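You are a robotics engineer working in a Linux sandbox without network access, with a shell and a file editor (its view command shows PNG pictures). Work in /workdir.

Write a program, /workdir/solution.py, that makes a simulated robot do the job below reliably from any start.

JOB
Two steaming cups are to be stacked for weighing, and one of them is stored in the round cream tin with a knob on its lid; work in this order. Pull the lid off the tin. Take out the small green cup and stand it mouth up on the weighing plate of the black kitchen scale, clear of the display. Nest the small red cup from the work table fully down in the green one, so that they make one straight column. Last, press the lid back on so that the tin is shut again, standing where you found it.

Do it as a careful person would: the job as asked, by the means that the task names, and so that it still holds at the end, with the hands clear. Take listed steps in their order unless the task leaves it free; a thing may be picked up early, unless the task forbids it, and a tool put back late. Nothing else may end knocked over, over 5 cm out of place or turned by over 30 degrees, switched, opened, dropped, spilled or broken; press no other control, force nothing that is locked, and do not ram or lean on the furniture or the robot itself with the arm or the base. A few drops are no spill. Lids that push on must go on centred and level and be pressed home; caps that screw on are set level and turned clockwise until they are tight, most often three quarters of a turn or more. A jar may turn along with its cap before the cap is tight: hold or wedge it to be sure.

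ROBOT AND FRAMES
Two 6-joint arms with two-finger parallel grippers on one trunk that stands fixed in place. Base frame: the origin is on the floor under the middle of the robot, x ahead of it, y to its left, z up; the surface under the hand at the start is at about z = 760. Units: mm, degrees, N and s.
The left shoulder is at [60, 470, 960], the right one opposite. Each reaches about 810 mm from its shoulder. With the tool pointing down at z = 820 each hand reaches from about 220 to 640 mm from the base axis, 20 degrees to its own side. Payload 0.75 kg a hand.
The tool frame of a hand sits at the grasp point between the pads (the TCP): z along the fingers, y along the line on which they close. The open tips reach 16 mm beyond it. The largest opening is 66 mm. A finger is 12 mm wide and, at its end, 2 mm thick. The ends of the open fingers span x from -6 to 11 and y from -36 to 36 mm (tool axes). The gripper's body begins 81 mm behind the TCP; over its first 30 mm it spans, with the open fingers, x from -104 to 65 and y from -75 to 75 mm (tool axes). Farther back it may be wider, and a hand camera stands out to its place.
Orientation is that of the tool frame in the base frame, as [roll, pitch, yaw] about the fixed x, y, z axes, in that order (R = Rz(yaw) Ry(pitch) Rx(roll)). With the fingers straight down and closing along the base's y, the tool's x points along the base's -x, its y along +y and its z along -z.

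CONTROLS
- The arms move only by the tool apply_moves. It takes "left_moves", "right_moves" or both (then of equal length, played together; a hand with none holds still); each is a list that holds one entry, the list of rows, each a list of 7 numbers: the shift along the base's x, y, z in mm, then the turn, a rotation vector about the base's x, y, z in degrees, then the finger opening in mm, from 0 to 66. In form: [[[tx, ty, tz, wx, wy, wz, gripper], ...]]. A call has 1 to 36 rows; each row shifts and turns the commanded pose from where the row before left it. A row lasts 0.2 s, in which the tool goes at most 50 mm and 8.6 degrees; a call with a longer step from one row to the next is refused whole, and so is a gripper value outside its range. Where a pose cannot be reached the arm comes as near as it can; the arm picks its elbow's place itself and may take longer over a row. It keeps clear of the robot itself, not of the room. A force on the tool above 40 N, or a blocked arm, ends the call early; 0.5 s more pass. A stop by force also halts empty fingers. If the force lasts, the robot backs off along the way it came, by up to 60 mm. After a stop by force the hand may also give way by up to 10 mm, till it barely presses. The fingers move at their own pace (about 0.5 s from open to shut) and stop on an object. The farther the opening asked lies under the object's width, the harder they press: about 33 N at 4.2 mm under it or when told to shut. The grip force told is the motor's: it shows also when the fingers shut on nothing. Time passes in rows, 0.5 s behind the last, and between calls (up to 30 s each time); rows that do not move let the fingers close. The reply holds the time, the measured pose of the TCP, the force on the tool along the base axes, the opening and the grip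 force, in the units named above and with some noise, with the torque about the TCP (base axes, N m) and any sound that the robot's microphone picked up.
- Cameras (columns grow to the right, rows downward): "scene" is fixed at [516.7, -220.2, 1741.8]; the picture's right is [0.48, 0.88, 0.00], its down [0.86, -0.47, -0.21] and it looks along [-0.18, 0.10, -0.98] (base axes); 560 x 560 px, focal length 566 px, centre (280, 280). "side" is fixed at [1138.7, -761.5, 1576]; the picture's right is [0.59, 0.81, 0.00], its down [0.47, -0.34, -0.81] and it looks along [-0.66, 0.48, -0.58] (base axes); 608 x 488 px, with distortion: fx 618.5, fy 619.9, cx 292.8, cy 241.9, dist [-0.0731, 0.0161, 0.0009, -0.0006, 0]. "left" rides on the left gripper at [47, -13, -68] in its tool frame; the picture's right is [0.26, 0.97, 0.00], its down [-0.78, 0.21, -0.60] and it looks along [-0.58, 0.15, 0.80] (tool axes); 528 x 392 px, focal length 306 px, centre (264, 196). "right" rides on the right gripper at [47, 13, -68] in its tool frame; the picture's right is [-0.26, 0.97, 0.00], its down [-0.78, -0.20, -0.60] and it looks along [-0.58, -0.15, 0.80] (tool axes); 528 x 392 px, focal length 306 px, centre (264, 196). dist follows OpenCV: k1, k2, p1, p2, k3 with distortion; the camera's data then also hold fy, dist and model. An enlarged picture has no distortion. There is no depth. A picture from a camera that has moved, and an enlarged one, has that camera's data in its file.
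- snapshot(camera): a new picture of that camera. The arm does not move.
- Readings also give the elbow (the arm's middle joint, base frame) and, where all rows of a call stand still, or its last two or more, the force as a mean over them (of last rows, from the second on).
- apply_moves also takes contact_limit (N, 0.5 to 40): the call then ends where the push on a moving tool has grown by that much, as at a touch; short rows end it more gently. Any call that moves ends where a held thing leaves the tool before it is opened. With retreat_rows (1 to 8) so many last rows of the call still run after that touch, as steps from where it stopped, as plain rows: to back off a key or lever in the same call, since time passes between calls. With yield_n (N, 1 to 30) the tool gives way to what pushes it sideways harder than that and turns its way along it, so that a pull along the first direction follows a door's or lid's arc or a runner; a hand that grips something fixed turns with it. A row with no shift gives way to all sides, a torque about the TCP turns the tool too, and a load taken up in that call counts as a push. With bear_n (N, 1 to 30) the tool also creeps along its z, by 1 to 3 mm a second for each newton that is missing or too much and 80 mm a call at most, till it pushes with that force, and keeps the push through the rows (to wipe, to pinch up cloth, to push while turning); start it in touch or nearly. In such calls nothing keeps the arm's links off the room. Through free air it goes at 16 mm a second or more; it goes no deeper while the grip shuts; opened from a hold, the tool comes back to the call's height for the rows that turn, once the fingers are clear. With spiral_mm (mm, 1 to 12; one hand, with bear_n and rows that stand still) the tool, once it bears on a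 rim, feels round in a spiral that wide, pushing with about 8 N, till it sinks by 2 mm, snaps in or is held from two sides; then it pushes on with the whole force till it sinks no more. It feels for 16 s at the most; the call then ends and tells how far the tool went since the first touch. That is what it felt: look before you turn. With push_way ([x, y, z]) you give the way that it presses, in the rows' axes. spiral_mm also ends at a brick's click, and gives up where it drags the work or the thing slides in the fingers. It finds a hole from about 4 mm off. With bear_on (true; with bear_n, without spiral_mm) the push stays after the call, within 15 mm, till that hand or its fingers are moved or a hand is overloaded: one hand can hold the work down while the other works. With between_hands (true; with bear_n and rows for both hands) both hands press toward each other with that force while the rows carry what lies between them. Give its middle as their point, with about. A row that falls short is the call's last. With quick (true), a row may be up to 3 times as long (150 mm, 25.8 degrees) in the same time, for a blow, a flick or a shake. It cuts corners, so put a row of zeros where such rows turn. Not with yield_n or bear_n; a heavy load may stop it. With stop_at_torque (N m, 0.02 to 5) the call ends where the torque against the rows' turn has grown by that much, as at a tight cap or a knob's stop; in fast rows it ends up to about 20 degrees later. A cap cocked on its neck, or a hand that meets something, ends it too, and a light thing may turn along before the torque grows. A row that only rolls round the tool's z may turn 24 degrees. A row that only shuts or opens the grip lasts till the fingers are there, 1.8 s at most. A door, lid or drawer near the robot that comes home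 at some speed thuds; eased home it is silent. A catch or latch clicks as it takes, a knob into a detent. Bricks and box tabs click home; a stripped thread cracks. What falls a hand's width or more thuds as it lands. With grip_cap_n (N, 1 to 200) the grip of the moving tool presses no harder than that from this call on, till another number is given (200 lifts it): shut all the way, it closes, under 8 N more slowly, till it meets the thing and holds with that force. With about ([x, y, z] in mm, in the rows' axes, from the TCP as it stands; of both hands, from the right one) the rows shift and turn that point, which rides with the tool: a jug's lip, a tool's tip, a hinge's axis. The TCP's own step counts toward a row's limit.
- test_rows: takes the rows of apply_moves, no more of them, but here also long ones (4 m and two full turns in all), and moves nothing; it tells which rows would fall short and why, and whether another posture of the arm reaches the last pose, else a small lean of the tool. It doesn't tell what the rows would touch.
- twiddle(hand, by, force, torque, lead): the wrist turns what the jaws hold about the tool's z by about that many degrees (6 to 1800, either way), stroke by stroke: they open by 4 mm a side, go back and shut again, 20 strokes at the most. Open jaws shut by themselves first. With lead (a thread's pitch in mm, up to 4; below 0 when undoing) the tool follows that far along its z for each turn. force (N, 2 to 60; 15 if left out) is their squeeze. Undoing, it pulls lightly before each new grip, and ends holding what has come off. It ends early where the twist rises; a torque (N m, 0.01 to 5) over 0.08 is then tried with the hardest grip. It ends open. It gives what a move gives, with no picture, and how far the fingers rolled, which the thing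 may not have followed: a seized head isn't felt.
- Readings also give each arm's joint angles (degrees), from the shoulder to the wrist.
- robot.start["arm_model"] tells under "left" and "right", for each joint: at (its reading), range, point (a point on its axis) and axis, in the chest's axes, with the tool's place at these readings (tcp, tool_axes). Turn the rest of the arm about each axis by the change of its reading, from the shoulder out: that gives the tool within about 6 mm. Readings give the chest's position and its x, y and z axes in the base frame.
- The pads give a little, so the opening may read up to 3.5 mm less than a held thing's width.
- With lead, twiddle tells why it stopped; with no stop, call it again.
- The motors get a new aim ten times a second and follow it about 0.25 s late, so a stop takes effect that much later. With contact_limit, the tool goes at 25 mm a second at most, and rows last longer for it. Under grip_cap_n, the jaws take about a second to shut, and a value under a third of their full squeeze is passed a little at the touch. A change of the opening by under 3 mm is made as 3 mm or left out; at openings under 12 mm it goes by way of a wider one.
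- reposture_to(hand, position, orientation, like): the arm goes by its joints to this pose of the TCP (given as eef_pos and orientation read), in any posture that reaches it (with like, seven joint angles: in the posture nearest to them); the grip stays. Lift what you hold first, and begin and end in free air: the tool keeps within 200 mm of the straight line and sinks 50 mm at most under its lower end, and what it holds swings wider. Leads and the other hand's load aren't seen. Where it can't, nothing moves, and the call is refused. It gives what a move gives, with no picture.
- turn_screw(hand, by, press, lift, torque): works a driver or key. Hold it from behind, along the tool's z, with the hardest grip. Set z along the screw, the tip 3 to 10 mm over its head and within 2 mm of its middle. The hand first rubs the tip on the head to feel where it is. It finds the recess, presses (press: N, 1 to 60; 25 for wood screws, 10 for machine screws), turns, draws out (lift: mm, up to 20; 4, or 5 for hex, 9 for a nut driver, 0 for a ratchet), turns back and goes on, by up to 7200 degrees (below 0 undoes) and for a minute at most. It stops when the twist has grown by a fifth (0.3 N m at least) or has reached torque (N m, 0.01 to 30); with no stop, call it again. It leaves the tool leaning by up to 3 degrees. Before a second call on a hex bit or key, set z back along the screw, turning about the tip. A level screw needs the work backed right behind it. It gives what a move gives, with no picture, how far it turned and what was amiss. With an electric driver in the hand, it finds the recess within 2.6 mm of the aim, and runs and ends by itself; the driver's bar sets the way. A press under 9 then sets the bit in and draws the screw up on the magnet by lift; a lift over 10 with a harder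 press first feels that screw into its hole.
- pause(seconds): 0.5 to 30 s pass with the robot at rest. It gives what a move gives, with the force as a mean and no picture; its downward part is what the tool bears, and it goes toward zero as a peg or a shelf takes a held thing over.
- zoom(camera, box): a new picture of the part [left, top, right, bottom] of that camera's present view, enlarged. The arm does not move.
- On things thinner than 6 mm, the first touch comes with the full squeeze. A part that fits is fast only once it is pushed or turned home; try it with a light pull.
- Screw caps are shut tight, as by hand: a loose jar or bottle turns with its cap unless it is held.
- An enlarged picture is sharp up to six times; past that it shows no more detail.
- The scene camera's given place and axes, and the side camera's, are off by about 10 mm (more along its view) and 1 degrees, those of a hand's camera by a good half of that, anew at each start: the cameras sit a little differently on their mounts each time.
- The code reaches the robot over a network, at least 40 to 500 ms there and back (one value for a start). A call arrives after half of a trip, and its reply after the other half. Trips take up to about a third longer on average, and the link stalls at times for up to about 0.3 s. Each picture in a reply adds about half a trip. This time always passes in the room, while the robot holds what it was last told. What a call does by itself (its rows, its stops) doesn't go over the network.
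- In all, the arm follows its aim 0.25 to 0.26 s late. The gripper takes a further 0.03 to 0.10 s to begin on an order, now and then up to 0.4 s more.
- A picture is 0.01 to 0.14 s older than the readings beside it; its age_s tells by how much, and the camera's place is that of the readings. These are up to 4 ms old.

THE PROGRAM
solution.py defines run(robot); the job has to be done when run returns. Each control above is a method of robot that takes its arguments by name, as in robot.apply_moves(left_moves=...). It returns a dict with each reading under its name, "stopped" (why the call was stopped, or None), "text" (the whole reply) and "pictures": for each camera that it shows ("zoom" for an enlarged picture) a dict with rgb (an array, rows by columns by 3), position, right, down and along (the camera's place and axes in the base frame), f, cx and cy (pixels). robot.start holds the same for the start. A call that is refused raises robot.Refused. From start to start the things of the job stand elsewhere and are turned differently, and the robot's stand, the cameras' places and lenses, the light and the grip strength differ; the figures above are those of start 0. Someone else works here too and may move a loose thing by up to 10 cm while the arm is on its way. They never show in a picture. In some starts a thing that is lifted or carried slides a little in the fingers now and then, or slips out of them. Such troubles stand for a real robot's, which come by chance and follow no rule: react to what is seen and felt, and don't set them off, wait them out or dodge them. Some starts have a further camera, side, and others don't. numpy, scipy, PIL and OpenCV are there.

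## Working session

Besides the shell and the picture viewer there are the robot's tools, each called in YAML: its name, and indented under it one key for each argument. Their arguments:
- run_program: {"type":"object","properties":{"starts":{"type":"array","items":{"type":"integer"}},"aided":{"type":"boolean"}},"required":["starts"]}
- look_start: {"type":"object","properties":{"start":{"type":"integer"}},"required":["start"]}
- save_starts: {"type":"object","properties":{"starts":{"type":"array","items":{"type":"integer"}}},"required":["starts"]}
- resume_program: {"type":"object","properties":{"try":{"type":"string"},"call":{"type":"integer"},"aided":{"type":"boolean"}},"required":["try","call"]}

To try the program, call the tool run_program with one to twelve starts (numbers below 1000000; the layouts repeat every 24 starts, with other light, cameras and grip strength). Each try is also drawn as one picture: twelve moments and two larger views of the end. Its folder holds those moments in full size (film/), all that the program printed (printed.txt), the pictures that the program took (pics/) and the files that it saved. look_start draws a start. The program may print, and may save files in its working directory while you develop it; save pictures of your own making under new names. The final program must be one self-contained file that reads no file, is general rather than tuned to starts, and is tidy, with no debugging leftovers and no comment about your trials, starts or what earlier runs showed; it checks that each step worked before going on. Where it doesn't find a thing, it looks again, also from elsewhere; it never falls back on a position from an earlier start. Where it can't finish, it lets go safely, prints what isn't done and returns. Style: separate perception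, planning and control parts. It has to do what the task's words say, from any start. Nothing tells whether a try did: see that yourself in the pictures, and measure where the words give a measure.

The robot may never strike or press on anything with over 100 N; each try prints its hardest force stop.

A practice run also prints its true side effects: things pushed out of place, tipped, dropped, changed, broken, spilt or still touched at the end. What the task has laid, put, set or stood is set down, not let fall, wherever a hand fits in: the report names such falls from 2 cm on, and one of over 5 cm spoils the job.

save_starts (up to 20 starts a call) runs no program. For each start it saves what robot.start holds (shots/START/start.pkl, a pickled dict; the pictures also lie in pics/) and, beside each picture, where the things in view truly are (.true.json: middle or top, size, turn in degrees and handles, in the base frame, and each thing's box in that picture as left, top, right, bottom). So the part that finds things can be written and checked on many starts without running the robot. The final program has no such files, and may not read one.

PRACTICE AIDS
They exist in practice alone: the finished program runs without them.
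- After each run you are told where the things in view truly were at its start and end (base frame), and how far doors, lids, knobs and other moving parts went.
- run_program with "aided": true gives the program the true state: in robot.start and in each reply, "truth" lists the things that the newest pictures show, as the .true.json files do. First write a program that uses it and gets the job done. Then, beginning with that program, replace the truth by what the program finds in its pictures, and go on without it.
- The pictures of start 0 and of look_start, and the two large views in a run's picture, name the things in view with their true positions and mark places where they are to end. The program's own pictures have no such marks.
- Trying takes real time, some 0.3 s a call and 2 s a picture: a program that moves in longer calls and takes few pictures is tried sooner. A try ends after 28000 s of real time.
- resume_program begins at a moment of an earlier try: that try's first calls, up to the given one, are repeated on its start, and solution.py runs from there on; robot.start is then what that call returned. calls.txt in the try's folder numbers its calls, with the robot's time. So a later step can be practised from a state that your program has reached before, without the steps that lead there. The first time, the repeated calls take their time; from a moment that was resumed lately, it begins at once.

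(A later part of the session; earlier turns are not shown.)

```bash
cd /workdir; wc -l src/*.py dev/*.py; cat src/a_head.py src/b_view.py src/c1_mount.py
```

```text
    73 src/a_head.py
    73 src/b_view.py
    71 src/c1_mount.py
   118 src/c2_fit.py
   142 src/c3_find.py
   146 src/d1_plan.py
   141 src/d2_arm.py
   117 src/e_hand.py
   358 src/f_job.py
    19 dev/common.py
    13 dev/data.py
    59 dev/dbg.py
    21 dev/e1.py
    24 dev/e10.py
    18 dev/e11.py
    19 dev/e12.py
    24 dev/e13.py
    25 dev/e14.py
    27 dev/e2.py
    16 dev/e3.py
    12 dev/e4.py
    52 dev/e5.py
    33 dev/e6.py
    16 dev/e7.py
    23 dev/e8.py
    21 dev/e9.py
    63 dev/fing.py
    21 dev/kin.py
    49 dev/lib0.py
    23 dev/mont.py
    20 dev/sheet.py
     9 dev/sm.py
    16 dev/t1.py
    16 dev/t10.py
    15 dev/t2.py
    14 dev/t3.py
    17 dev/t4.py
    10 dev/t5.py
    11 dev/t6.py
    14 dev/t7.py
    29 dev/t8.py
    15 dev/t9.py
    11 dev/v1.py
    70 dev/x0.py
    37 dev/x1.py
  2121 total
"""Opens the tin, stands its green cup on the scale, nests the red cup in it and shuts the tin.

Lengths are in mm and angles in degrees, in the robot's base frame. A cup's or the tin's
place is the middle of its rim; the lid's place is the middle of its knob.
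"""
import cv2
import numpy as np
from scipy import ndimage
from scipy.optimize import least_squares
from scipy.spatial.transform import Rotation

UP = np.array([0.0, 0.0, 1.0])
FLAT = np.array([1.0, 1.0, 0.0])

TOOL_DOWN = np.diag([-1.0, 1.0, -1.0])
FINGERTIP = np.array([2.5, 0.0, 16.0])
OPEN = 66.0
WRIST = 200.0
LINK = 303.0
EASY_REACH, FULL_REACH = 592.0, 600.0

TABLE = 760.0
SCALE_HALF = np.array([110.0, 85.0, 0.0])
SCALE_HEIGHT = 18.0
PLATE_SHIFT = 18.0
CUP_RADIUS, CUP_HEIGHT, CUP_SLOPE, NEST_STEP = 30.0, 29.0, 21.5, 11.0
TIN_RADIUS, TIN_HEIGHT = 63.5, 80.0
LID_RADIUS, LID_HEIGHT, LID_OVERLAP = 66.0, 39.0, 14.0
PINCH_FORCE = 20.0

NAMES = {"red": "the red cup", "green": "the green cup", "lid": "the lid", "tin": "the tin"}
RADII = {"red": CUP_RADIUS, "green": CUP_RADIUS, "lid": LID_RADIUS, "tin": TIN_RADIUS}
SIZES = {"red": CUP_HEIGHT, "green": CUP_HEIGHT, "lid": LID_HEIGHT}
HEIGHTS = {"red": [TABLE + 40], "green": [TABLE + 40], "tin": [TABLE + TIN_HEIGHT],
           "lid": [TABLE + TIN_HEIGHT - LID_OVERLAP + LID_HEIGHT, TABLE + LID_HEIGHT]}
LEAST_WIDTH = {"red": 0.7, "green": 0.7, "lid": 10.0}


class Setback(Exception):
    """A step did not go as planned, and is to be taken up again from what is seen."""


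def turn(vector):
    """Rotation matrix of a rotation vector."""
    return cv2.Rodrigues(np.radians(np.asarray(vector, float)))[0]


def turn_vector(matrix):
    return Rotation.from_matrix(matrix).as_rotvec(degrees=True)


def unit(vector):
    vector = np.asarray(vector, float)
    return vector / np.maximum(np.linalg.norm(vector, axis=-1, keepdims=True), 1e-9)


def tilt_to(axis, start=UP):
    """The least rotation that takes the unit vector start to axis."""
    cross = np.cross(start, axis)
    return turn(unit(cross) * np.degrees(np.arctan2(np.linalg.norm(cross), np.dot(start, axis))))


def apart(first, second):
    """Level distance between points."""
    return np.linalg.norm((np.asarray(first) - second)[..., :2], axis=-1)


def at_height(point, height):
    return np.r_[point[:2], height]


# ---------------------------------------------------------------- perception


class View:
    """A picture with the pinhole model and pose of its camera."""

    def __init__(self, picture, position=None, axes=None):
        self.f, self.centre = picture["f"], np.array([picture["cx"], picture["cy"]]) - 0.5
        self.rgb = np.ascontiguousarray(picture["rgb"])
        if picture.get("dist") is not None:
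            (cx, cy), f = self.centre, self.f
            lens = np.array([[f, 0, cx], [0, picture.get("fy", f), cy], [0, 0, 1]])
            self.rgb = cv2.undistort(self.rgb, lens, np.array(picture["dist"]), None,
                                     np.array([[f, 0, cx], [0, f, cy], [0, 0, 1]]))
        self.position = np.array(picture["position"] if position is None else position, float)
        self.axes = np.array([picture[k] for k in ("right", "down", "along")]).T if axes is None else axes
        self.size = np.array(self.rgb.shape[1::-1])
        self.hidden = np.zeros(self.rgb.shape[:2], bool)

    def project(self, points):
        local = (np.asarray(points, float) - self.position) @ self.axes
        return self.centre + self.f * local[..., :2] / np.maximum(local[..., 2:], 1.0)

    def ray(self, pixels):
        flat = (np.asarray(pixels, float) - self.centre) / self.f
        return np.concatenate([flat, np.ones_like(flat[..., :1])], -1) @ self.axes.T

    def on_level(self, pixels, height):
        ray = self.ray(pixels)
        return self.position + ray * (height - self.position[2]) / np.minimum(ray[..., 2:], -1e-3)

    def pixels_per_mm(self, point):
        return self.f / max((np.asarray(point) - self.position) @ self.axes[:, 2], 1.0)

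    def shows(self, pixels, margin=2):
        inside = np.all((pixels >= margin) & (pixels <= self.size - 1 - margin), -1)
        at = np.clip(np.rint(pixels), 0, self.size - 1).astype(int)
        return inside & ~self.hidden[at[..., 1], at[..., 0]]

    def hide(self, points):
        """Marks what the convex hull of the points covers."""
        hull = cv2.convexHull(np.rint(self.project(points).clip(-4000, 4000)).astype(np.int32))
        mask = cv2.fillConvexPoly(np.zeros(self.hidden.shape, np.uint8), hull, 1)
        self.hidden |= cv2.dilate(mask, np.ones((9, 9), np.uint8)) > 0


def sample(image, pixels):
    """Bilinear values of an image at an array of pixels."""
    grid = np.asarray(pixels, np.float32).reshape(-1, pixels.shape[-2], 2)
    values = cv2.remap(image, grid, None, cv2.INTER_LINEAR, borderMode=cv2.BORDER_REPLICATE)
    return values.reshape(pixels.shape[:-1] + image.shape[2:])


def smooth(image, sigma):
    return cv2.GaussianBlur(np.asarray(image, np.float32), (0, 0), sigma)


def fall(field, pixels, normals, half=1.0):
    """How much a field falls outward across the points; of colours, how much they change."""
    along = normals[..., ::-1] * [1, -1]
    drop = sum(sample(field, pixels + k * along - half * normals) - sample(field, pixels + k * along + half * normals)
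               for k in (-1.5, 0, 1.5)) / 3
    return np.linalg.norm(drop, axis=-1) if field.ndim == 3 else drop


def find_edges(field, pixels, normals, reach):
    """The strongest edge within reach along each normal: its pixels and strengths."""
    offsets = np.arange(-reach - 0.5, reach + 0.6, 0.5)
    drop = fall(field, pixels[:, None] + normals[:, None] * offsets[:, None], normals[:, None])
    best = (drop * (1 - 0.4 * (offsets / reach) ** 2))[:, 1:-1].argmax(1) + 1
    before, peak, after = (drop[np.arange(len(best)), best + k] for k in (-1, 0, 1))
    bend = np.minimum(before - 2 * peak + after, -1e-9)
    found = offsets[best] + 0.5 * np.clip(0.5 * (before - after) / bend, -1, 1)
    return pixels + normals * found[:, None], np.where(peak >= np.maximum(before, after), peak, 0)


def finger_edges(width):
    """The outline of both fingers as their camera sees it: segments in the tool frame."""
    edges = []
    for side in (-1, 1):
        for start, end in (([13.8, 16.1, -16], [7.8, 2.9, 14]), ([6, 0, 16], [-1, 0, 16]),
                           ([-3.1, 0.2, 14], [-18.7, 4.5, -29])):
            edges.append([(np.array(p) + [0, width / 2, 0]) * [1, side, 1] for p in (start, end)])
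    return np.array(edges)


def finger_hulls(width):
    """Convex pieces that cover both fingers, in the tool frame."""
    tip = [[7.4, 0, 16], [7.4, 2, 16], [-2.4, 0, 16], [-2.4, 2, 16]]
    waist = [[16, 21, -27], [21, 4, -27], [-18, 4, -27], [-14, 21, -27]]
    root = [[29, 26, -38], [29, 5, -38], [26, 5, -52], [-26, 6, -52], [-22, 27, -52]]
    return [(np.array(piece) + [0, width / 2, 0]) * [1, side, 1]
            for piece in (tip + waist, waist + root) for side in (-1, 1)]


class Mount:
    """Where a hand's camera sits in the tool frame, measured on the fingers that it shows."""

    def __init__(self, picture, position, rotation):
        given = View(picture)
        self.given = (rotation.T @ (given.position - position), rotation.T @ given.axes)
        self.position, self.axes = self.given
        self.brightest = 0.0
        self.pictures, self.measured = 0, False

    def add(self, picture, width):
        """Takes a picture of the open fingers; over several, the background turns light."""
        self.pictures += 1
        view = View(picture, *self.given)
        grey = smooth(view.rgb.mean(2), 0.8)
        self.brightest = np.maximum(self.brightest, grey / np.percentile(grey, 85))
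        dark = -np.minimum(self.brightest, 1.0).astype(np.float32)
        edges = finger_edges(width)
        steps = np.linspace(0, 1, 12)[:, None]
        points = edges[:, :1] * (1 - steps) + edges[:, 1:] * steps
        sides = np.sign(edges[:, :1, 1:2])

        def outline(change):
            view.position, view.axes = self.given[0] + change[:3], turn(change[3:]) @ self.given[1]
            pixels = view.project(points)
            normals = unit(pixels[:, -1:] - pixels[:, :1])[..., ::-1] * [-1, 1] * sides
            return pixels.reshape(-1, 2), np.broadcast_to(normals, pixels.shape).reshape(-1, 2)

        shifts = np.mgrid[-15:15.1:1.5, -15:15.1:1.5, -18:18.1:3].reshape(3, -1).T
        normals = outline(np.zeros(6))[1]
        scores = np.clip(fall(dark, view.project(points.reshape(-1, 3) - shifts[:, None]), normals, 4), -0.3, 0.3)
        change = np.r_[shifts[scores.mean(1).argmax()], 0, 0, 0]
        for reach in (9, 5, 2.5):
            found, strength = find_edges(dark, *outline(change), reach)
            used = (strength > 0.06) & view.shows(found)

            def misfit(x):
                pixels, normals = outline(x)
                return np.r_[((found - pixels) * normals).sum(1) * used, x / [20, 20, 20, 1, 1, 1]]
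            change = least_squares(misfit, change, loss="soft_l1", f_scale=0.4, max_nfev=15).x
        agree = (used & (np.abs(misfit(change)[:-6]) < 1.0)).reshape(6, -1).mean(1)
        if agree.min() >= 0.5 and agree.mean() >= 0.8:
            self.position, self.axes = self.given[0] + change[:3], turn(change[3:]) @ self.given[1]
            self.measured = True

    def view(self, picture, position, rotation, width):
        """The picture as a view in the base frame, with the fingers masked."""
        view = View(picture, position + rotation @ self.position, rotation @ self.axes)
        for hull in finger_hulls(width):
            view.hide(position + hull @ rotation.T)
        return view
```

```bash
cd /workdir; cat src/c2_fit.py src/c3_find.py
```

```text
def channels(view, sigma=0.9):
    """Red, green and blue, scaled so that the light parts of the picture are near 1."""
    rgb = smooth(view.rgb, sigma)
    return np.moveaxis(rgb / np.float32(np.percentile(rgb[::4, ::4].mean(2), 85)), 2, 0)


def redness(view):
    r, g, b = channels(view)
    return r - g


def greenness(view):
    r, g, b = channels(view)
    return g - (r + b) / 2


def woodiness(view):
    r, g, b = channels(view)
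    return (r - b) / (r + b + 0.05)


def darkness(view):
    return -channels(view).mean(0)


def colour(view):
    r, g, b = channels(view)
    return np.dstack([(r + g + b) / 3, 2 * (r - g), 1.5 * (g - b)])


class Part:
    """A convex solid of revolution about z: its profile (radius, height), the picture
    field that falls at its outline, and the least fall that counts as an edge."""

    def __init__(self, profile, field, contrast, count=90):
        angles = np.radians(np.arange(0, 360, 3))
        self.points = np.concatenate([np.c_[r * np.cos(angles), r * np.sin(angles), np.full(len(angles), z)]
                                      for r, z in profile])
        angles = np.linspace(0, 2 * np.pi, count, endpoint=False)
        self.normals = np.c_[np.cos(angles), np.sin(angles)]
        self.field, self.contrast = field, contrast

    def outline(self, view, centre, rotation):
        """The points of the solid, in its own frame, that lie on its outline in the view."""
        return self.points[(view.project(centre + self.points @ rotation.T) @ self.normals.T).argmax(0)]


CUP_PROFILE = [(30.0, 0), (30.2, -0.8), (20.0, -26.5), (18.5, -29.0)]
LID_PROFILE = [(64.8, -39), (65.4, -37), (64.6, -22.8), (61.6, -19.6), (57.7, -17.4), (18, -12.4)]
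KNOB_PROFILE = [(8.5, -4.2), (10.2, -2), (10.4, 0.5), (9.4, 3.5), (7, 5)]
SHAPES = {
    "red": [Part(CUP_PROFILE, redness, 0.04)],
    "green": [Part(CUP_PROFILE, greenness, 0.025)],
    "lid": [Part(KNOB_PROFILE, woodiness, 0.03, 48), Part(LID_PROFILE, colour, 0.03, 120)],
    "tin": [Part([(61.5, 0)], darkness, 0.04, 120)],
}
AXIS_ERROR = {"red": 1.5, "green": 1.5, "lid": 0.3, "tin": 2.5}


class Fit:
    """The pose of a round thing, and how much of its outline bears it out."""

    def __init__(self, centre, axis, seen, agree):
        self.centre, self.axis, self.seen, self.agree = centre, axis, seen, agree
        self.tilt = np.degrees(np.arccos(np.clip(axis[2], -1, 1)))


def search_shape(view, parts, fields, guess, spread, height_spread):
    """The centre near the guess where the outline has the most contrast."""
    step = max(2.5 / view.pixels_per_mm(guess), spread / 16)
    across = np.arange(-spread, spread + step / 2, step)
    heights = np.linspace(-height_spread, height_spread, 2 * int(height_spread // 5) + 1)
    centres = guess + np.stack(np.meshgrid(across, across, heights), -1).reshape(-1, 3)
    half = max(1.5, 0.7 * step * view.pixels_per_mm(guess))
    score = 0.0
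    for part, field in zip(parts, fields):
        pixels = view.project(centres[:, None] + part.outline(view, guess, np.eye(3))[::2])
        drop = np.clip(fall(field, pixels, part.normals[::2], half) / part.contrast, -2, 5)
        score = score + (drop * view.shows(pixels)).mean(1)
    return centres[score.argmax()]


def fit_shape(view, name, guess, spread=12.0, height_spread=6.0, tilt_spread=4.0, axis=UP):
    """Fits a round thing to its outline. The spreads tell how well the guess is known."""
    parts = SHAPES[name]
    fields = [np.ascontiguousarray(part.field(view)) for part in parts]
    guess = np.asarray(guess, float)
    upright = tilt_to(axis)
    state = np.r_[search_shape(view, parts, fields, guess, spread, height_spread) if spread else guess, 0, 0]
    scale = view.pixels_per_mm(guess)
    for reach in (max(4, 3 * scale), max(3, 1.6 * scale), 2.5, 2):
        rotation = turn(np.r_[state[3:], 0]) @ upright
        points = [part.outline(view, state[:3], rotation) for part in parts]
        edges, visible, strong = [], [], []
        for part, field, own in zip(parts, fields, points):
            pixels = view.project(state[:3] + own @ rotation.T)
            found, strength = find_edges(field, pixels, part.normals, reach)
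            edges.append(found)
            visible.append(view.shows(pixels) & view.shows(found))
            strong.append(strength > part.contrast)
        used = np.concatenate(visible) & np.concatenate(strong)
        points, edges = np.vstack(points), np.vstack(edges)
        normals = np.vstack([part.normals for part in parts])

        def misfit(x):
            pixels = view.project(x[:3] + points @ (turn(np.r_[x[3:], 0]) @ upright).T)
            return ((edges - pixels) * normals).sum(1)

        def cost(x):
            robust = misfit(x)[used] / (0.12 * reach)
            robust = np.sign(robust) * np.sqrt(np.log1p(robust ** 2))
            return np.r_[0.4 * robust, (x[2] - guess[2]) / max(height_spread, 0.1), x[3:] / tilt_spread]
        state = least_squares(cost, state, max_nfev=20).x
    good = np.split(used & (np.abs(misfit(state)) < 1.2), np.cumsum([len(v) for v in visible])[:-1])
    return Fit(state[:3], turn(np.r_[state[3:], 0]) @ axis, min(v.mean() for v in visible),
               min(g.sum() / max(v.sum(), 1) for g, v in zip(good, visible)))



class Plan:
    """A view resampled onto a level plane, as seen from straight above."""

    def __init__(self, view, height, step, low=(130, -780), high=(800, 620)):
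        x, y = np.meshgrid(np.arange(low[0], high[0], step), np.arange(low[1], high[1], step), indexing="ij")
        self.points = np.dstack([x, y, np.full(x.shape, height)]).astype(float)
        self.pixels = view.project(self.points)
        self.shown = view.shows(self.pixels)
        self.step = step

    def image(self, field):
        return sample(np.ascontiguousarray(field), self.pixels)

    def ring_mean(self, image, inner, outer):
        """The mean of what is shown between two radii around each point, and its share of the ring."""
        half = int(outer / self.step)
        radius = np.hypot(*np.mgrid[-half:half + 1, -half:half + 1]) * self.step
        ring = np.float32((radius >= inner) & (radius <= outer))
        total, share = (cv2.filter2D(np.float32(a), -1, ring / ring.sum(), borderType=cv2.BORDER_CONSTANT)
                        for a in (image * self.shown, self.shown))
        return total / np.maximum(share, 1e-3), share

    def peaks(self, score, count, apart):
        best = (score == ndimage.maximum_filter(score, int(apart / self.step))) & (score > 0)
        return self.points[best][np.argsort(-score[best])[:count]]


def blob_score(plan, view, name):
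    """How much a disc of the thing's colour stands out from the ring around it."""
    r, g, b = channels(view)
    if name == "lid":
        image = plan.image((r - b) / (r + b + 0.05))
        inside, share = plan.ring_mean(image, 0, 9)
        around = plan.ring_mean(image, 15, 48)[0]
        spread = np.sqrt(np.maximum(plan.ring_mean(image ** 2, 15, 48)[0] - around ** 2, 0))
        light = plan.ring_mean(plan.image(g), 15, 48)[0]
        return (inside - around - 4 * spread - 0.05) * (light > 0.6) * (share > 0.7)
    if name == "tin":
        image = plan.image(-np.log((r + g + b) / 3 + 0.05))
        inside, share = plan.ring_mean(image, 35, 58)
        around = plan.ring_mean(image, 66, 78)[0]
        grey = np.abs(plan.ring_mean(image, 35, 58)[0] - 0.8) < 0.7
        return (inside - around - 0.15) * grey * (share > 0.4)
    own, other, least = (r, g, 0.28) if name == "red" else (g, r, 0.2)
    image = plan.image((own - np.maximum(other, b)) / (own + 0.1))
    inside, share = plan.ring_mean(image, 0, 27)
    return (inside - np.maximum(plan.ring_mean(image, 42, 54)[0], 0) - least) * (share > 0.4)


def find_round(view, name, height, count=2):
    """The likeliest places of a round thing in the view, if it stands at about that height."""
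    plan = Plan(view, height, 2.5)
    return list(plan.peaks(blob_score(plan, view, name), count, 60))


def scale_outline():
    """Points on the scale's edges and their outward normals; its x runs from the display to the plate."""
    points, normals = [], []
    for normal in np.array([[1, 0, 0], [-1, 0, 0], [0, 1, 0], [0, -1, 0]]):
        along = np.cross(UP, normal)
        for shift in np.arange(-1, 1.01, 0.125) * (abs(along @ SCALE_HALF) - 18):
            points.append(normal * SCALE_HALF + along * shift)
            normals.append(normal)
    return np.array(points), np.array(normals)


class Scale:
    """The pose of the scale, fitted to its outline from a guess."""

    def __init__(self, view, centre, yaw):
        points, outward = scale_outline()
        dark = -np.log(0.08 - darkness(view))
        state = np.r_[centre[:2], yaw]

        def outline(x, margin=0.0):
            return view.project([x[0], x[1], centre[2]] + (points + margin * outward) @ turn(UP * x[2]).T)

        for reach in np.maximum(np.array([14, 7, 4]) * view.pixels_per_mm(centre), 2.5):
            pixels = outline(state)
            normals = unit(outline(state, 1.0) - pixels)
            found, strength = find_edges(dark, pixels, normals, reach)
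            shown = view.shows(pixels)
            used = (strength > 0.15) & shown

            def misfit(x):
                return np.r_[((found - outline(x)) * normals).sum(1) * used, 0.02 * (x - state)]
            state = least_squares(misfit, state, loss="cauchy", f_scale=0.25 * reach, max_nfev=20).x
        self.seen = shown.mean()
        self.agree = (used & (np.abs(misfit(state)[:-3]) < 0.7 * reach)).sum() / max(shown.sum(), 1)
        self.centre, self.yaw = np.r_[state[:2], centre[2]], state[2]
        self.plate = self.centre + turn(UP * self.yaw) @ [PLATE_SHIFT, 0, 0]

    def distance(self, points):
        """How far points lie outside the scale's outline; below zero inside."""
        beyond = np.abs((points - self.centre) @ turn(UP * self.yaw))[..., :2] - SCALE_HALF[:2]
        return beyond.max(-1)


def find_scale(view, guess=None):
    """The black scale with its light display, anywhere in the view or about a guess, or None."""
    plan = Plan(view, TABLE + SCALE_HEIGHT, 5.0, (50, -860), (900, 700))
    image = np.where(plan.shown, np.clip(-plan.image(darkness(view)), 0, 0.7), 0.5).astype(np.float32)
    grid = np.dstack([*np.mgrid[-32:33, -32:33] * plan.step, np.zeros((65, 65))])
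    best = (0.0, None, None)
    near = apart(plan.points, guess.centre) < 160 if guess else 1
    for yaw in guess.yaw + np.arange(-20, 21, 5) if guess else range(-180, 180, 10):
        local = grid @ turn(UP * yaw)
        beyond = (np.abs(local)[..., :2] - SCALE_HALF[:2]).max(-1)
        display = np.all(np.abs(local - [-86, 0, 0]) < [14, 31, 1], -1)
        pattern = np.float32((beyond > 0) | display)
        weight = np.float32(beyond < 25) * (1 + 2 * display)
        pattern = weight * (pattern - (weight * pattern).sum() / weight.sum())
        score = cv2.filter2D(image, -1, np.float32(2 * pattern / np.abs(pattern).sum())) * near
        at = np.unravel_index(score.argmax(), score.shape)
        best = max(best, (score[at], plan.points[at], yaw), key=lambda entry: entry[0])
    if best[0] < 0.1:
        return None
    scale = Scale(view, *best[1:])
    scale.score = best[0]
    return scale if scale.agree > 0.5 else None


def clutter_map(view, step=4.0):
    """The table as a plan, and how unlike the bare table each of its points looks."""
    plan = Plan(view, TABLE, step, (130, -860), (800, 700))
    logs = np.log(cv2.medianBlur(plan.image(np.dstack(channels(view))), 5) + 0.05)
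    light, tint = logs.mean(2), logs - logs.mean(2, keepdims=True)
    usual = plan.shown & (np.abs(light - np.percentile(light[plan.shown], 70)) < 0.3)
    odd = np.maximum(np.linalg.norm(tint - np.median(tint[usual], 0), axis=2) / 0.18,
                     np.abs(light - np.median(light[usual])) / 0.6)
    edges = ndimage.gaussian_gradient_magnitude(light, 1.0) / 0.07
    return plan, np.where(plan.shown, np.maximum(odd, edges), np.inf)


def free_spots(view, radius):
    """Points of the table that have bare table all round them, and how far it reaches."""
    plan, clutter = clutter_map(view)
    room = ndimage.distance_transform_edt(np.pad(clutter < 1, 1))[1:-1, 1:-1] * plan.step
    free = room[::3, ::3] > radius
    return plan.points[::3, ::3][free], room[::3, ::3][free]
```

```bash
cd /workdir; cat src/d1_plan.py src/d2_arm.py
```

```text
# ------------------------------------------------------------------ planning

class Kinematics:
    """Forward and inverse kinematics of one arm, from the robot's own model of it."""

    def __init__(self, model, chest):
        self.joints = [i for i, axis in enumerate(model["axis"]) if np.linalg.norm(axis) > 0.5]
        self.zero = np.array(model["at"])[self.joints]
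        self.points = np.array(model["point"])[self.joints] + chest
        self.axes = unit(np.array(model["axis"])[self.joints])
        self.tcp = np.array(model["tcp"]) + chest
        self.tool = Rotation.from_matrix(np.array(model["tool_axes"]).T).as_matrix()
        self.shoulder = self.points[1]

    def forward(self, q):
        rotation, shift, axes, points = np.eye(3), np.zeros(3), [], []
        for axis, point, angle in zip(self.axes, self.points, q - self.zero):
            axes.append(rotation @ axis)
            points.append(rotation @ point + shift)
            step = turn(axis * angle)
            shift = shift + rotation @ (point - step @ point)
            rotation = rotation @ step
        position, axes = rotation @ self.tcp + shift, np.array(axes)
        jacobian = np.vstack([np.cross(axes, position - np.array(points)).T, axes.T])
        return position, rotation @ self.tool, jacobian

    def inverse(self, position, rotation, q):
        q = np.array(q, float)
        for _ in range(25):
            at, facing, jacobian = self.forward(q)
            error = np.r_[position - at, cv2.Rodrigues(rotation @ facing.T)[0].ravel()]
            step = np.degrees(np.linalg.solve(jacobian, error))
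            q += step / max(1.0, np.abs(step).max() / 12)
            if np.abs(step).max() < 2e-3:
                break
        return q

    def heading(self, point):
        away = np.asarray(point)[:2] - self.shoulder[:2]
        return turn(UP * np.degrees(np.arctan2(away[1], away[0])))

    def facing(self, point, lean=0.0, spin=0.0):
        """Tool orientation at a point: closing across the arm, leaning outward, spun about its axis."""
        return self.heading(point) @ turn([0, -lean, 0]) @ turn(UP * spin) @ TOOL_DOWN

    def strain(self, position, rotation):
        """Below 1 where the arm holds the pose well, neither stretched nor with a straight wrist."""
        wrist = position - WRIST * rotation[:, 2]
        reach, height = apart(wrist, self.shoulder), wrist[2] - self.shoulder[2]
        span = np.hypot(reach, height)
        pitch = np.arccos(min(span / (2 * LINK), 1)) - np.arctan2(height, reach)
        bend = rotation[:, 2] @ self.heading(wrist) @ [-np.sin(pitch), 0, -np.cos(pitch)]
        return max(1 + (span - EASY_REACH) / 90, 1 + (0.27 - bend) / 0.3, 1 + (200 - reach) / 60, 0)

    def within_reach(self, position, rotation):
        """The position, drawn toward the shoulder if the stretched arm would fall short of it."""
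        wrist = position - WRIST * rotation[:, 2] - self.shoulder
        spare = np.sqrt(max(FULL_REACH ** 2 - wrist[2] ** 2, 0)) - np.linalg.norm(wrist[:2])
        return position + min(spare, 0) * unit(wrist * FLAT)


class Pinch:
    """A hold on a cup's wall, with one finger inside the cup and one outside."""

    OPENING = 20.0

    def __init__(self, kin, cup, spin, side, tilt):
        around = kin.heading(cup) @ turn(UP * spin)
        self.side, self.tilt = side, tilt
        self.outward = side * around[:, 1]
        self.rotation = around @ turn([-side * tilt, 0, 0]) @ TOOL_DOWN
        self.inset = 0.0

    def pose(self, cup, depth, back=0.0):
        """The tool's pose with the fingertips depth below the rim, drawn back along the fingers."""
        radius = CUP_RADIUS - self.inset - depth * np.tan(np.radians(CUP_SLOPE))
        tips = cup + radius * self.outward - depth * UP
        return tips - self.rotation @ (FINGERTIP + back * UP), self.rotation

    def held(self, depth):
        """The centre and axis in the tool frame of a cup that has settled against the pads."""
        axis = turn([-self.side * CUP_SLOPE, 0, 0]) @ -UP
        across = turn([-self.side * CUP_SLOPE, 0, 0]) @ [0, -self.side * CUP_RADIUS, 0]
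        return FINGERTIP - UP * depth / np.cos(np.radians(CUP_SLOPE)) + across, axis


SPINS = (0, 20, -20, 40, -40, 60, -60, 85, -85)
BODY_UNDERSIDE = np.array([[x, y, -81] for x in range(-104, 66, 28) for y in range(-75, 76, 25)])


def pose_cost(kin, pose, tin):
    """Below 1 where the arm reaches a pose well and the gripper's body stays clear of the tin."""
    position, rotation = pose
    body = position + BODY_UNDERSIDE @ rotation.T
    near = body[apart(body, tin) < TIN_RADIUS + 20]
    blocked = len(near) and near[:, 2].min() < tin[2] + 12
    twist = np.abs(turn_vector(kin.facing(position).T @ rotation)[2])
    return kin.strain(position, rotation) * 0.97 + 0.0003 * twist + blocked


def plan_pinch(kin, cup, tin, target=None):
    """The cheapest pinch on a cup that stands free, as (cost, pinch); with a target, it
    also has to stand the cup there."""
    def best(place, side, tilts):
        pinches = [Pinch(kin, place, spin, side, tilt) for tilt in tilts for spin in SPINS]
        costs = [max(pose_cost(kin, p.pose(place, 10), tin), 0.8 + abs(p.tilt - CUP_SLOPE) / 80
                     if p.tilt != CUP_SLOPE else 0) for p in pinches]
        return min(costs), pinches[int(np.argmin(costs))]

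    plans = []
    for side in (1, -1):
        cost, pinch = best(cup, side, (CUP_SLOPE, 28, 34, 0))
        onward = 0 if target is None else best(target, side, (CUP_SLOPE,))[0]
        plans.append((max(cost, onward) + 0.01 * (cost + onward), pinch))
    return min(plans, key=lambda plan: plan[0])


def plan_pinch_in_tin(kin, cup, tin, target):
    """An upright pinch at the cup's widest gap to the tin, that can stand it on the target."""
    def cost(pinch):
        onward = min(pose_cost(kin, Pinch(kin, target, spin, pinch.side, CUP_SLOPE).pose(target, 10), tin)
                     for spin in SPINS)
        return (0.4 * (cup - tin) @ pinch.outward + min(onward, 1)
                + 10 * max(pose_cost(kin, pinch.pose(cup, -15), tin) - 0.9, 0)
                + 0.005 * abs(turn_vector(kin.facing(cup).T @ pinch.rotation)[2]))
    pinch = min((Pinch(kin, cup, spin, side, 0) for side in (1, -1) for spin in SPINS), key=cost)
    pinch.inset = float(np.clip(7.5 + 0.5 * (cup - tin) @ pinch.outward, 0, 7.5))
    return pinch


def in_workspace(place):
    return 150 < place[0] < 700 and abs(place[1]) < 650


def least_lean(kin, point, back=0.0):
    """The tool pose that points at a point from a distance, leaning outward no more than it must."""
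    for lean in range(0, 41, 5):
        rotation = kin.facing(point, lean)
        position = point - rotation @ (back * UP)
        if apart(position - WRIST * rotation[:, 2], kin.shoulder) < 0.93 * EASY_REACH:
            break
    return position, rotation


# ------------------------------------------------------------------- control

class JointLag:
    """Each joint trails its command by an offset plus a friction band in the direction
    of travel. A Kalman filter keeps track of both."""

    def __init__(self, kin):
        self.kin = kin
        self.state = np.r_[np.zeros(6), np.ones(6)]
        self.cov = np.diag(np.r_[np.full(6, 0.7), 0.5, 0.15, 0.3, 0.5, 0.5, 0.5] ** 2)

    def design(self, q, way):
        position, rotation, _ = self.kin.forward(q)
        reach = np.linalg.norm((position - 0.7 * WRIST * rotation[:, 2] - self.kin.shoulder)[:2])
        band = np.array([0.14, 0.25 + 0.0018 * reach, 0.42, 0.08, 0.15, 0.1])
        return np.hstack([np.eye(6), np.diag(band * way)])

    def expected(self, q, way):
        return self.design(q, way) @ self.state

    def loosen(self, spread):
        self.cov[:6, :6] += np.eye(6) * spread ** 2

    def update(self, q, way, lag):
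        moving = way != 0
        to_joints = np.degrees(np.linalg.inv(self.kin.forward(q)[2]))
        noise = to_joints @ np.diag(np.r_[np.full(3, 0.7), np.radians(np.full(3, 0.2))] ** 2) @ to_joints.T
        design, noise = self.design(q, way)[moving], noise[np.ix_(moving, moving)]
        gain = self.cov @ design.T @ np.linalg.inv(design @ self.cov @ design.T + noise)
        self.state += gain @ np.clip(lag[moving] - design @ self.state, -3, 3)
        self.state = np.r_[np.clip(self.state[:6], -5, 5), np.clip(self.state[6:], 0.3, 2.0)]
        self.cov -= gain @ design @ self.cov


class Arm:
    """Moves one arm along straight lines, making up for the lag of its joints and for the
    skew by which the tool's true orientation differs from its readings."""

    STILL = np.array([0.03, 0.06, 0.1, 0.15, 0.15, 0.15])

    def __init__(self, robot, side):
        self.robot, self.side = robot, side
        start = robot.start
        self.kin = Kinematics(start["arm_model"][side], np.array(start["chest position"]))
        self.lag = JointLag(self.kin)
        self.skew = np.zeros(3)
        self.read(start)
        self.opening = OPEN
        self.aim, self.q_aim = self.reading, self.q.copy()

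    def read(self, reply):
        side = self.side
        self.reading = (np.array(reply[side + "_eef_pos"], float),
                        Rotation.from_euler("xyz", reply[side + "_orientation"], degrees=True).as_matrix())
        self.width = reply[side + "_width"]
        self.force = np.array(reply.get(side + "_mean force", reply[side + "_contact_force"]))
        self.q = self.kin.inverse(*self.reading, np.array(reply[side + "_joint angles"])[self.kin.joints])
        self.stopped = reply["stopped"]
        self.position, self.rotation = self.true_pose(*self.reading)

    def true_pose(self, position, rotation):
        fix = turn(self.kin.heading(position) @ self.skew)
        lever = WRIST * (rotation[:, 2] + UP)
        return position + fix @ lever - lever, fix @ rotation

    def read_pose(self, position, rotation):
        fix = turn(self.kin.heading(position) @ self.skew)
        lever = WRIST * (fix.T @ rotation[:, 2] + UP)
        return position - fix @ lever + lever, fix.T @ rotation

    def command(self, aims, rest=2, **options):
        """Sends joint aims as rows, split where a step would be too long."""
        rows = []
        for q in aims:
            position, rotation, _ = self.kin.forward(q)
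            shift, spin = position - self.aim[0], turn_vector(rotation @ self.aim[1].T)
            parts = int(max(np.linalg.norm(shift) / 48, np.linalg.norm(spin) / 8.3)) + 1
            rows += [[*map(float, np.r_[shift, spin] / parts), float(self.opening)]] * parts
            self.aim, self.q_aim = (position, rotation), q
        rows += [[0.0] * 6 + [float(self.opening)]] * rest
        for first in range(0, len(rows), 36):
            self.read(self.robot.apply_moves(**{self.side + "_moves": [rows[first:first + 36]]}, **options))
            if self.stopped:
                self.aim, self.q_aim = self.reading, self.q.copy()
                self.lag.loosen(0.7)
                raise Setback(self.stopped)

    def follow(self, poses, learn=True):
        """Takes the tool through the poses, one a row."""
        q, aim, reached, way, aims = self.q, self.q_aim, self.q.copy(), np.zeros(6), []
        for pose in poses:
            position, rotation = self.read_pose(*pose)
            q = self.kin.inverse(self.kin.within_reach(position, rotation), rotation, q)
            going = np.abs(q - reached) > self.STILL
            way = np.where(going, np.sign(q - reached), way)
            reached = np.where(going, q, reached)
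            aim = np.where(going, q + self.lag.expected(q, way), aim)
            aims.append(aim)
        self.lag.loosen(0.03 + 0.01 * np.abs(q - self.q).max())
        self.command(aims)
        if learn and way.any():
            self.lag.update(self.q, way, self.q_aim - self.q)

    def move(self, position, rotation, step=30, learn=True):
        """A straight move, in which the tool turns evenly as seen from the shoulder."""
        heading = self.kin.heading
        begin = heading(self.position).T @ self.rotation
        spin = turn_vector(heading(position).T @ rotation @ begin.T)
        shift = position - self.position
        count = int(max(np.linalg.norm(shift) / step, np.linalg.norm(spin) / 7)) + 1
        self.follow([(self.position + shift * t, heading(self.position + shift * t) @ turn(spin * t) @ begin)
                     for t in np.arange(1, count + 1) / count], learn)

    def settle(self, position, rotation, step=30, tolerance=1.2):
        """Moves to a pose in free air and corrects what is left."""
        for _ in range(3):
            self.move(position, rotation, step)
            if np.linalg.norm(self.position - position) < tolerance:
                break

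    def push(self, depth):
        """Lowers the command by depth, and tells how far the tool has followed."""
        height = self.position[2]
        step = np.linalg.solve(self.kin.forward(self.q)[2], [0, 0, -depth, 0, 0, 0])
        self.command([self.q_aim + np.degrees(step)])
        return height - self.position[2]

    def touch_down(self, position, rotation, doubt):
        """Lowers the tool till it rests on something, and tells how far above the pose that is."""
        self.move(position + doubt * UP, rotation, step=6, learn=False)
        while self.position[2] > position[2] - doubt - 6 and self.push(4) > 1.5:
            pass
        return self.position[2] - position[2]

    def relax(self):
        """Takes the strain out of the joints, so that the tool stays put when it is freed."""
        self.command([self.q + self.lag.expected(self.q, np.zeros(6))], rest=1)

    def grip(self, opening, force=200):
        self.opening = opening
        self.command([], grip_cap_n=force)
```

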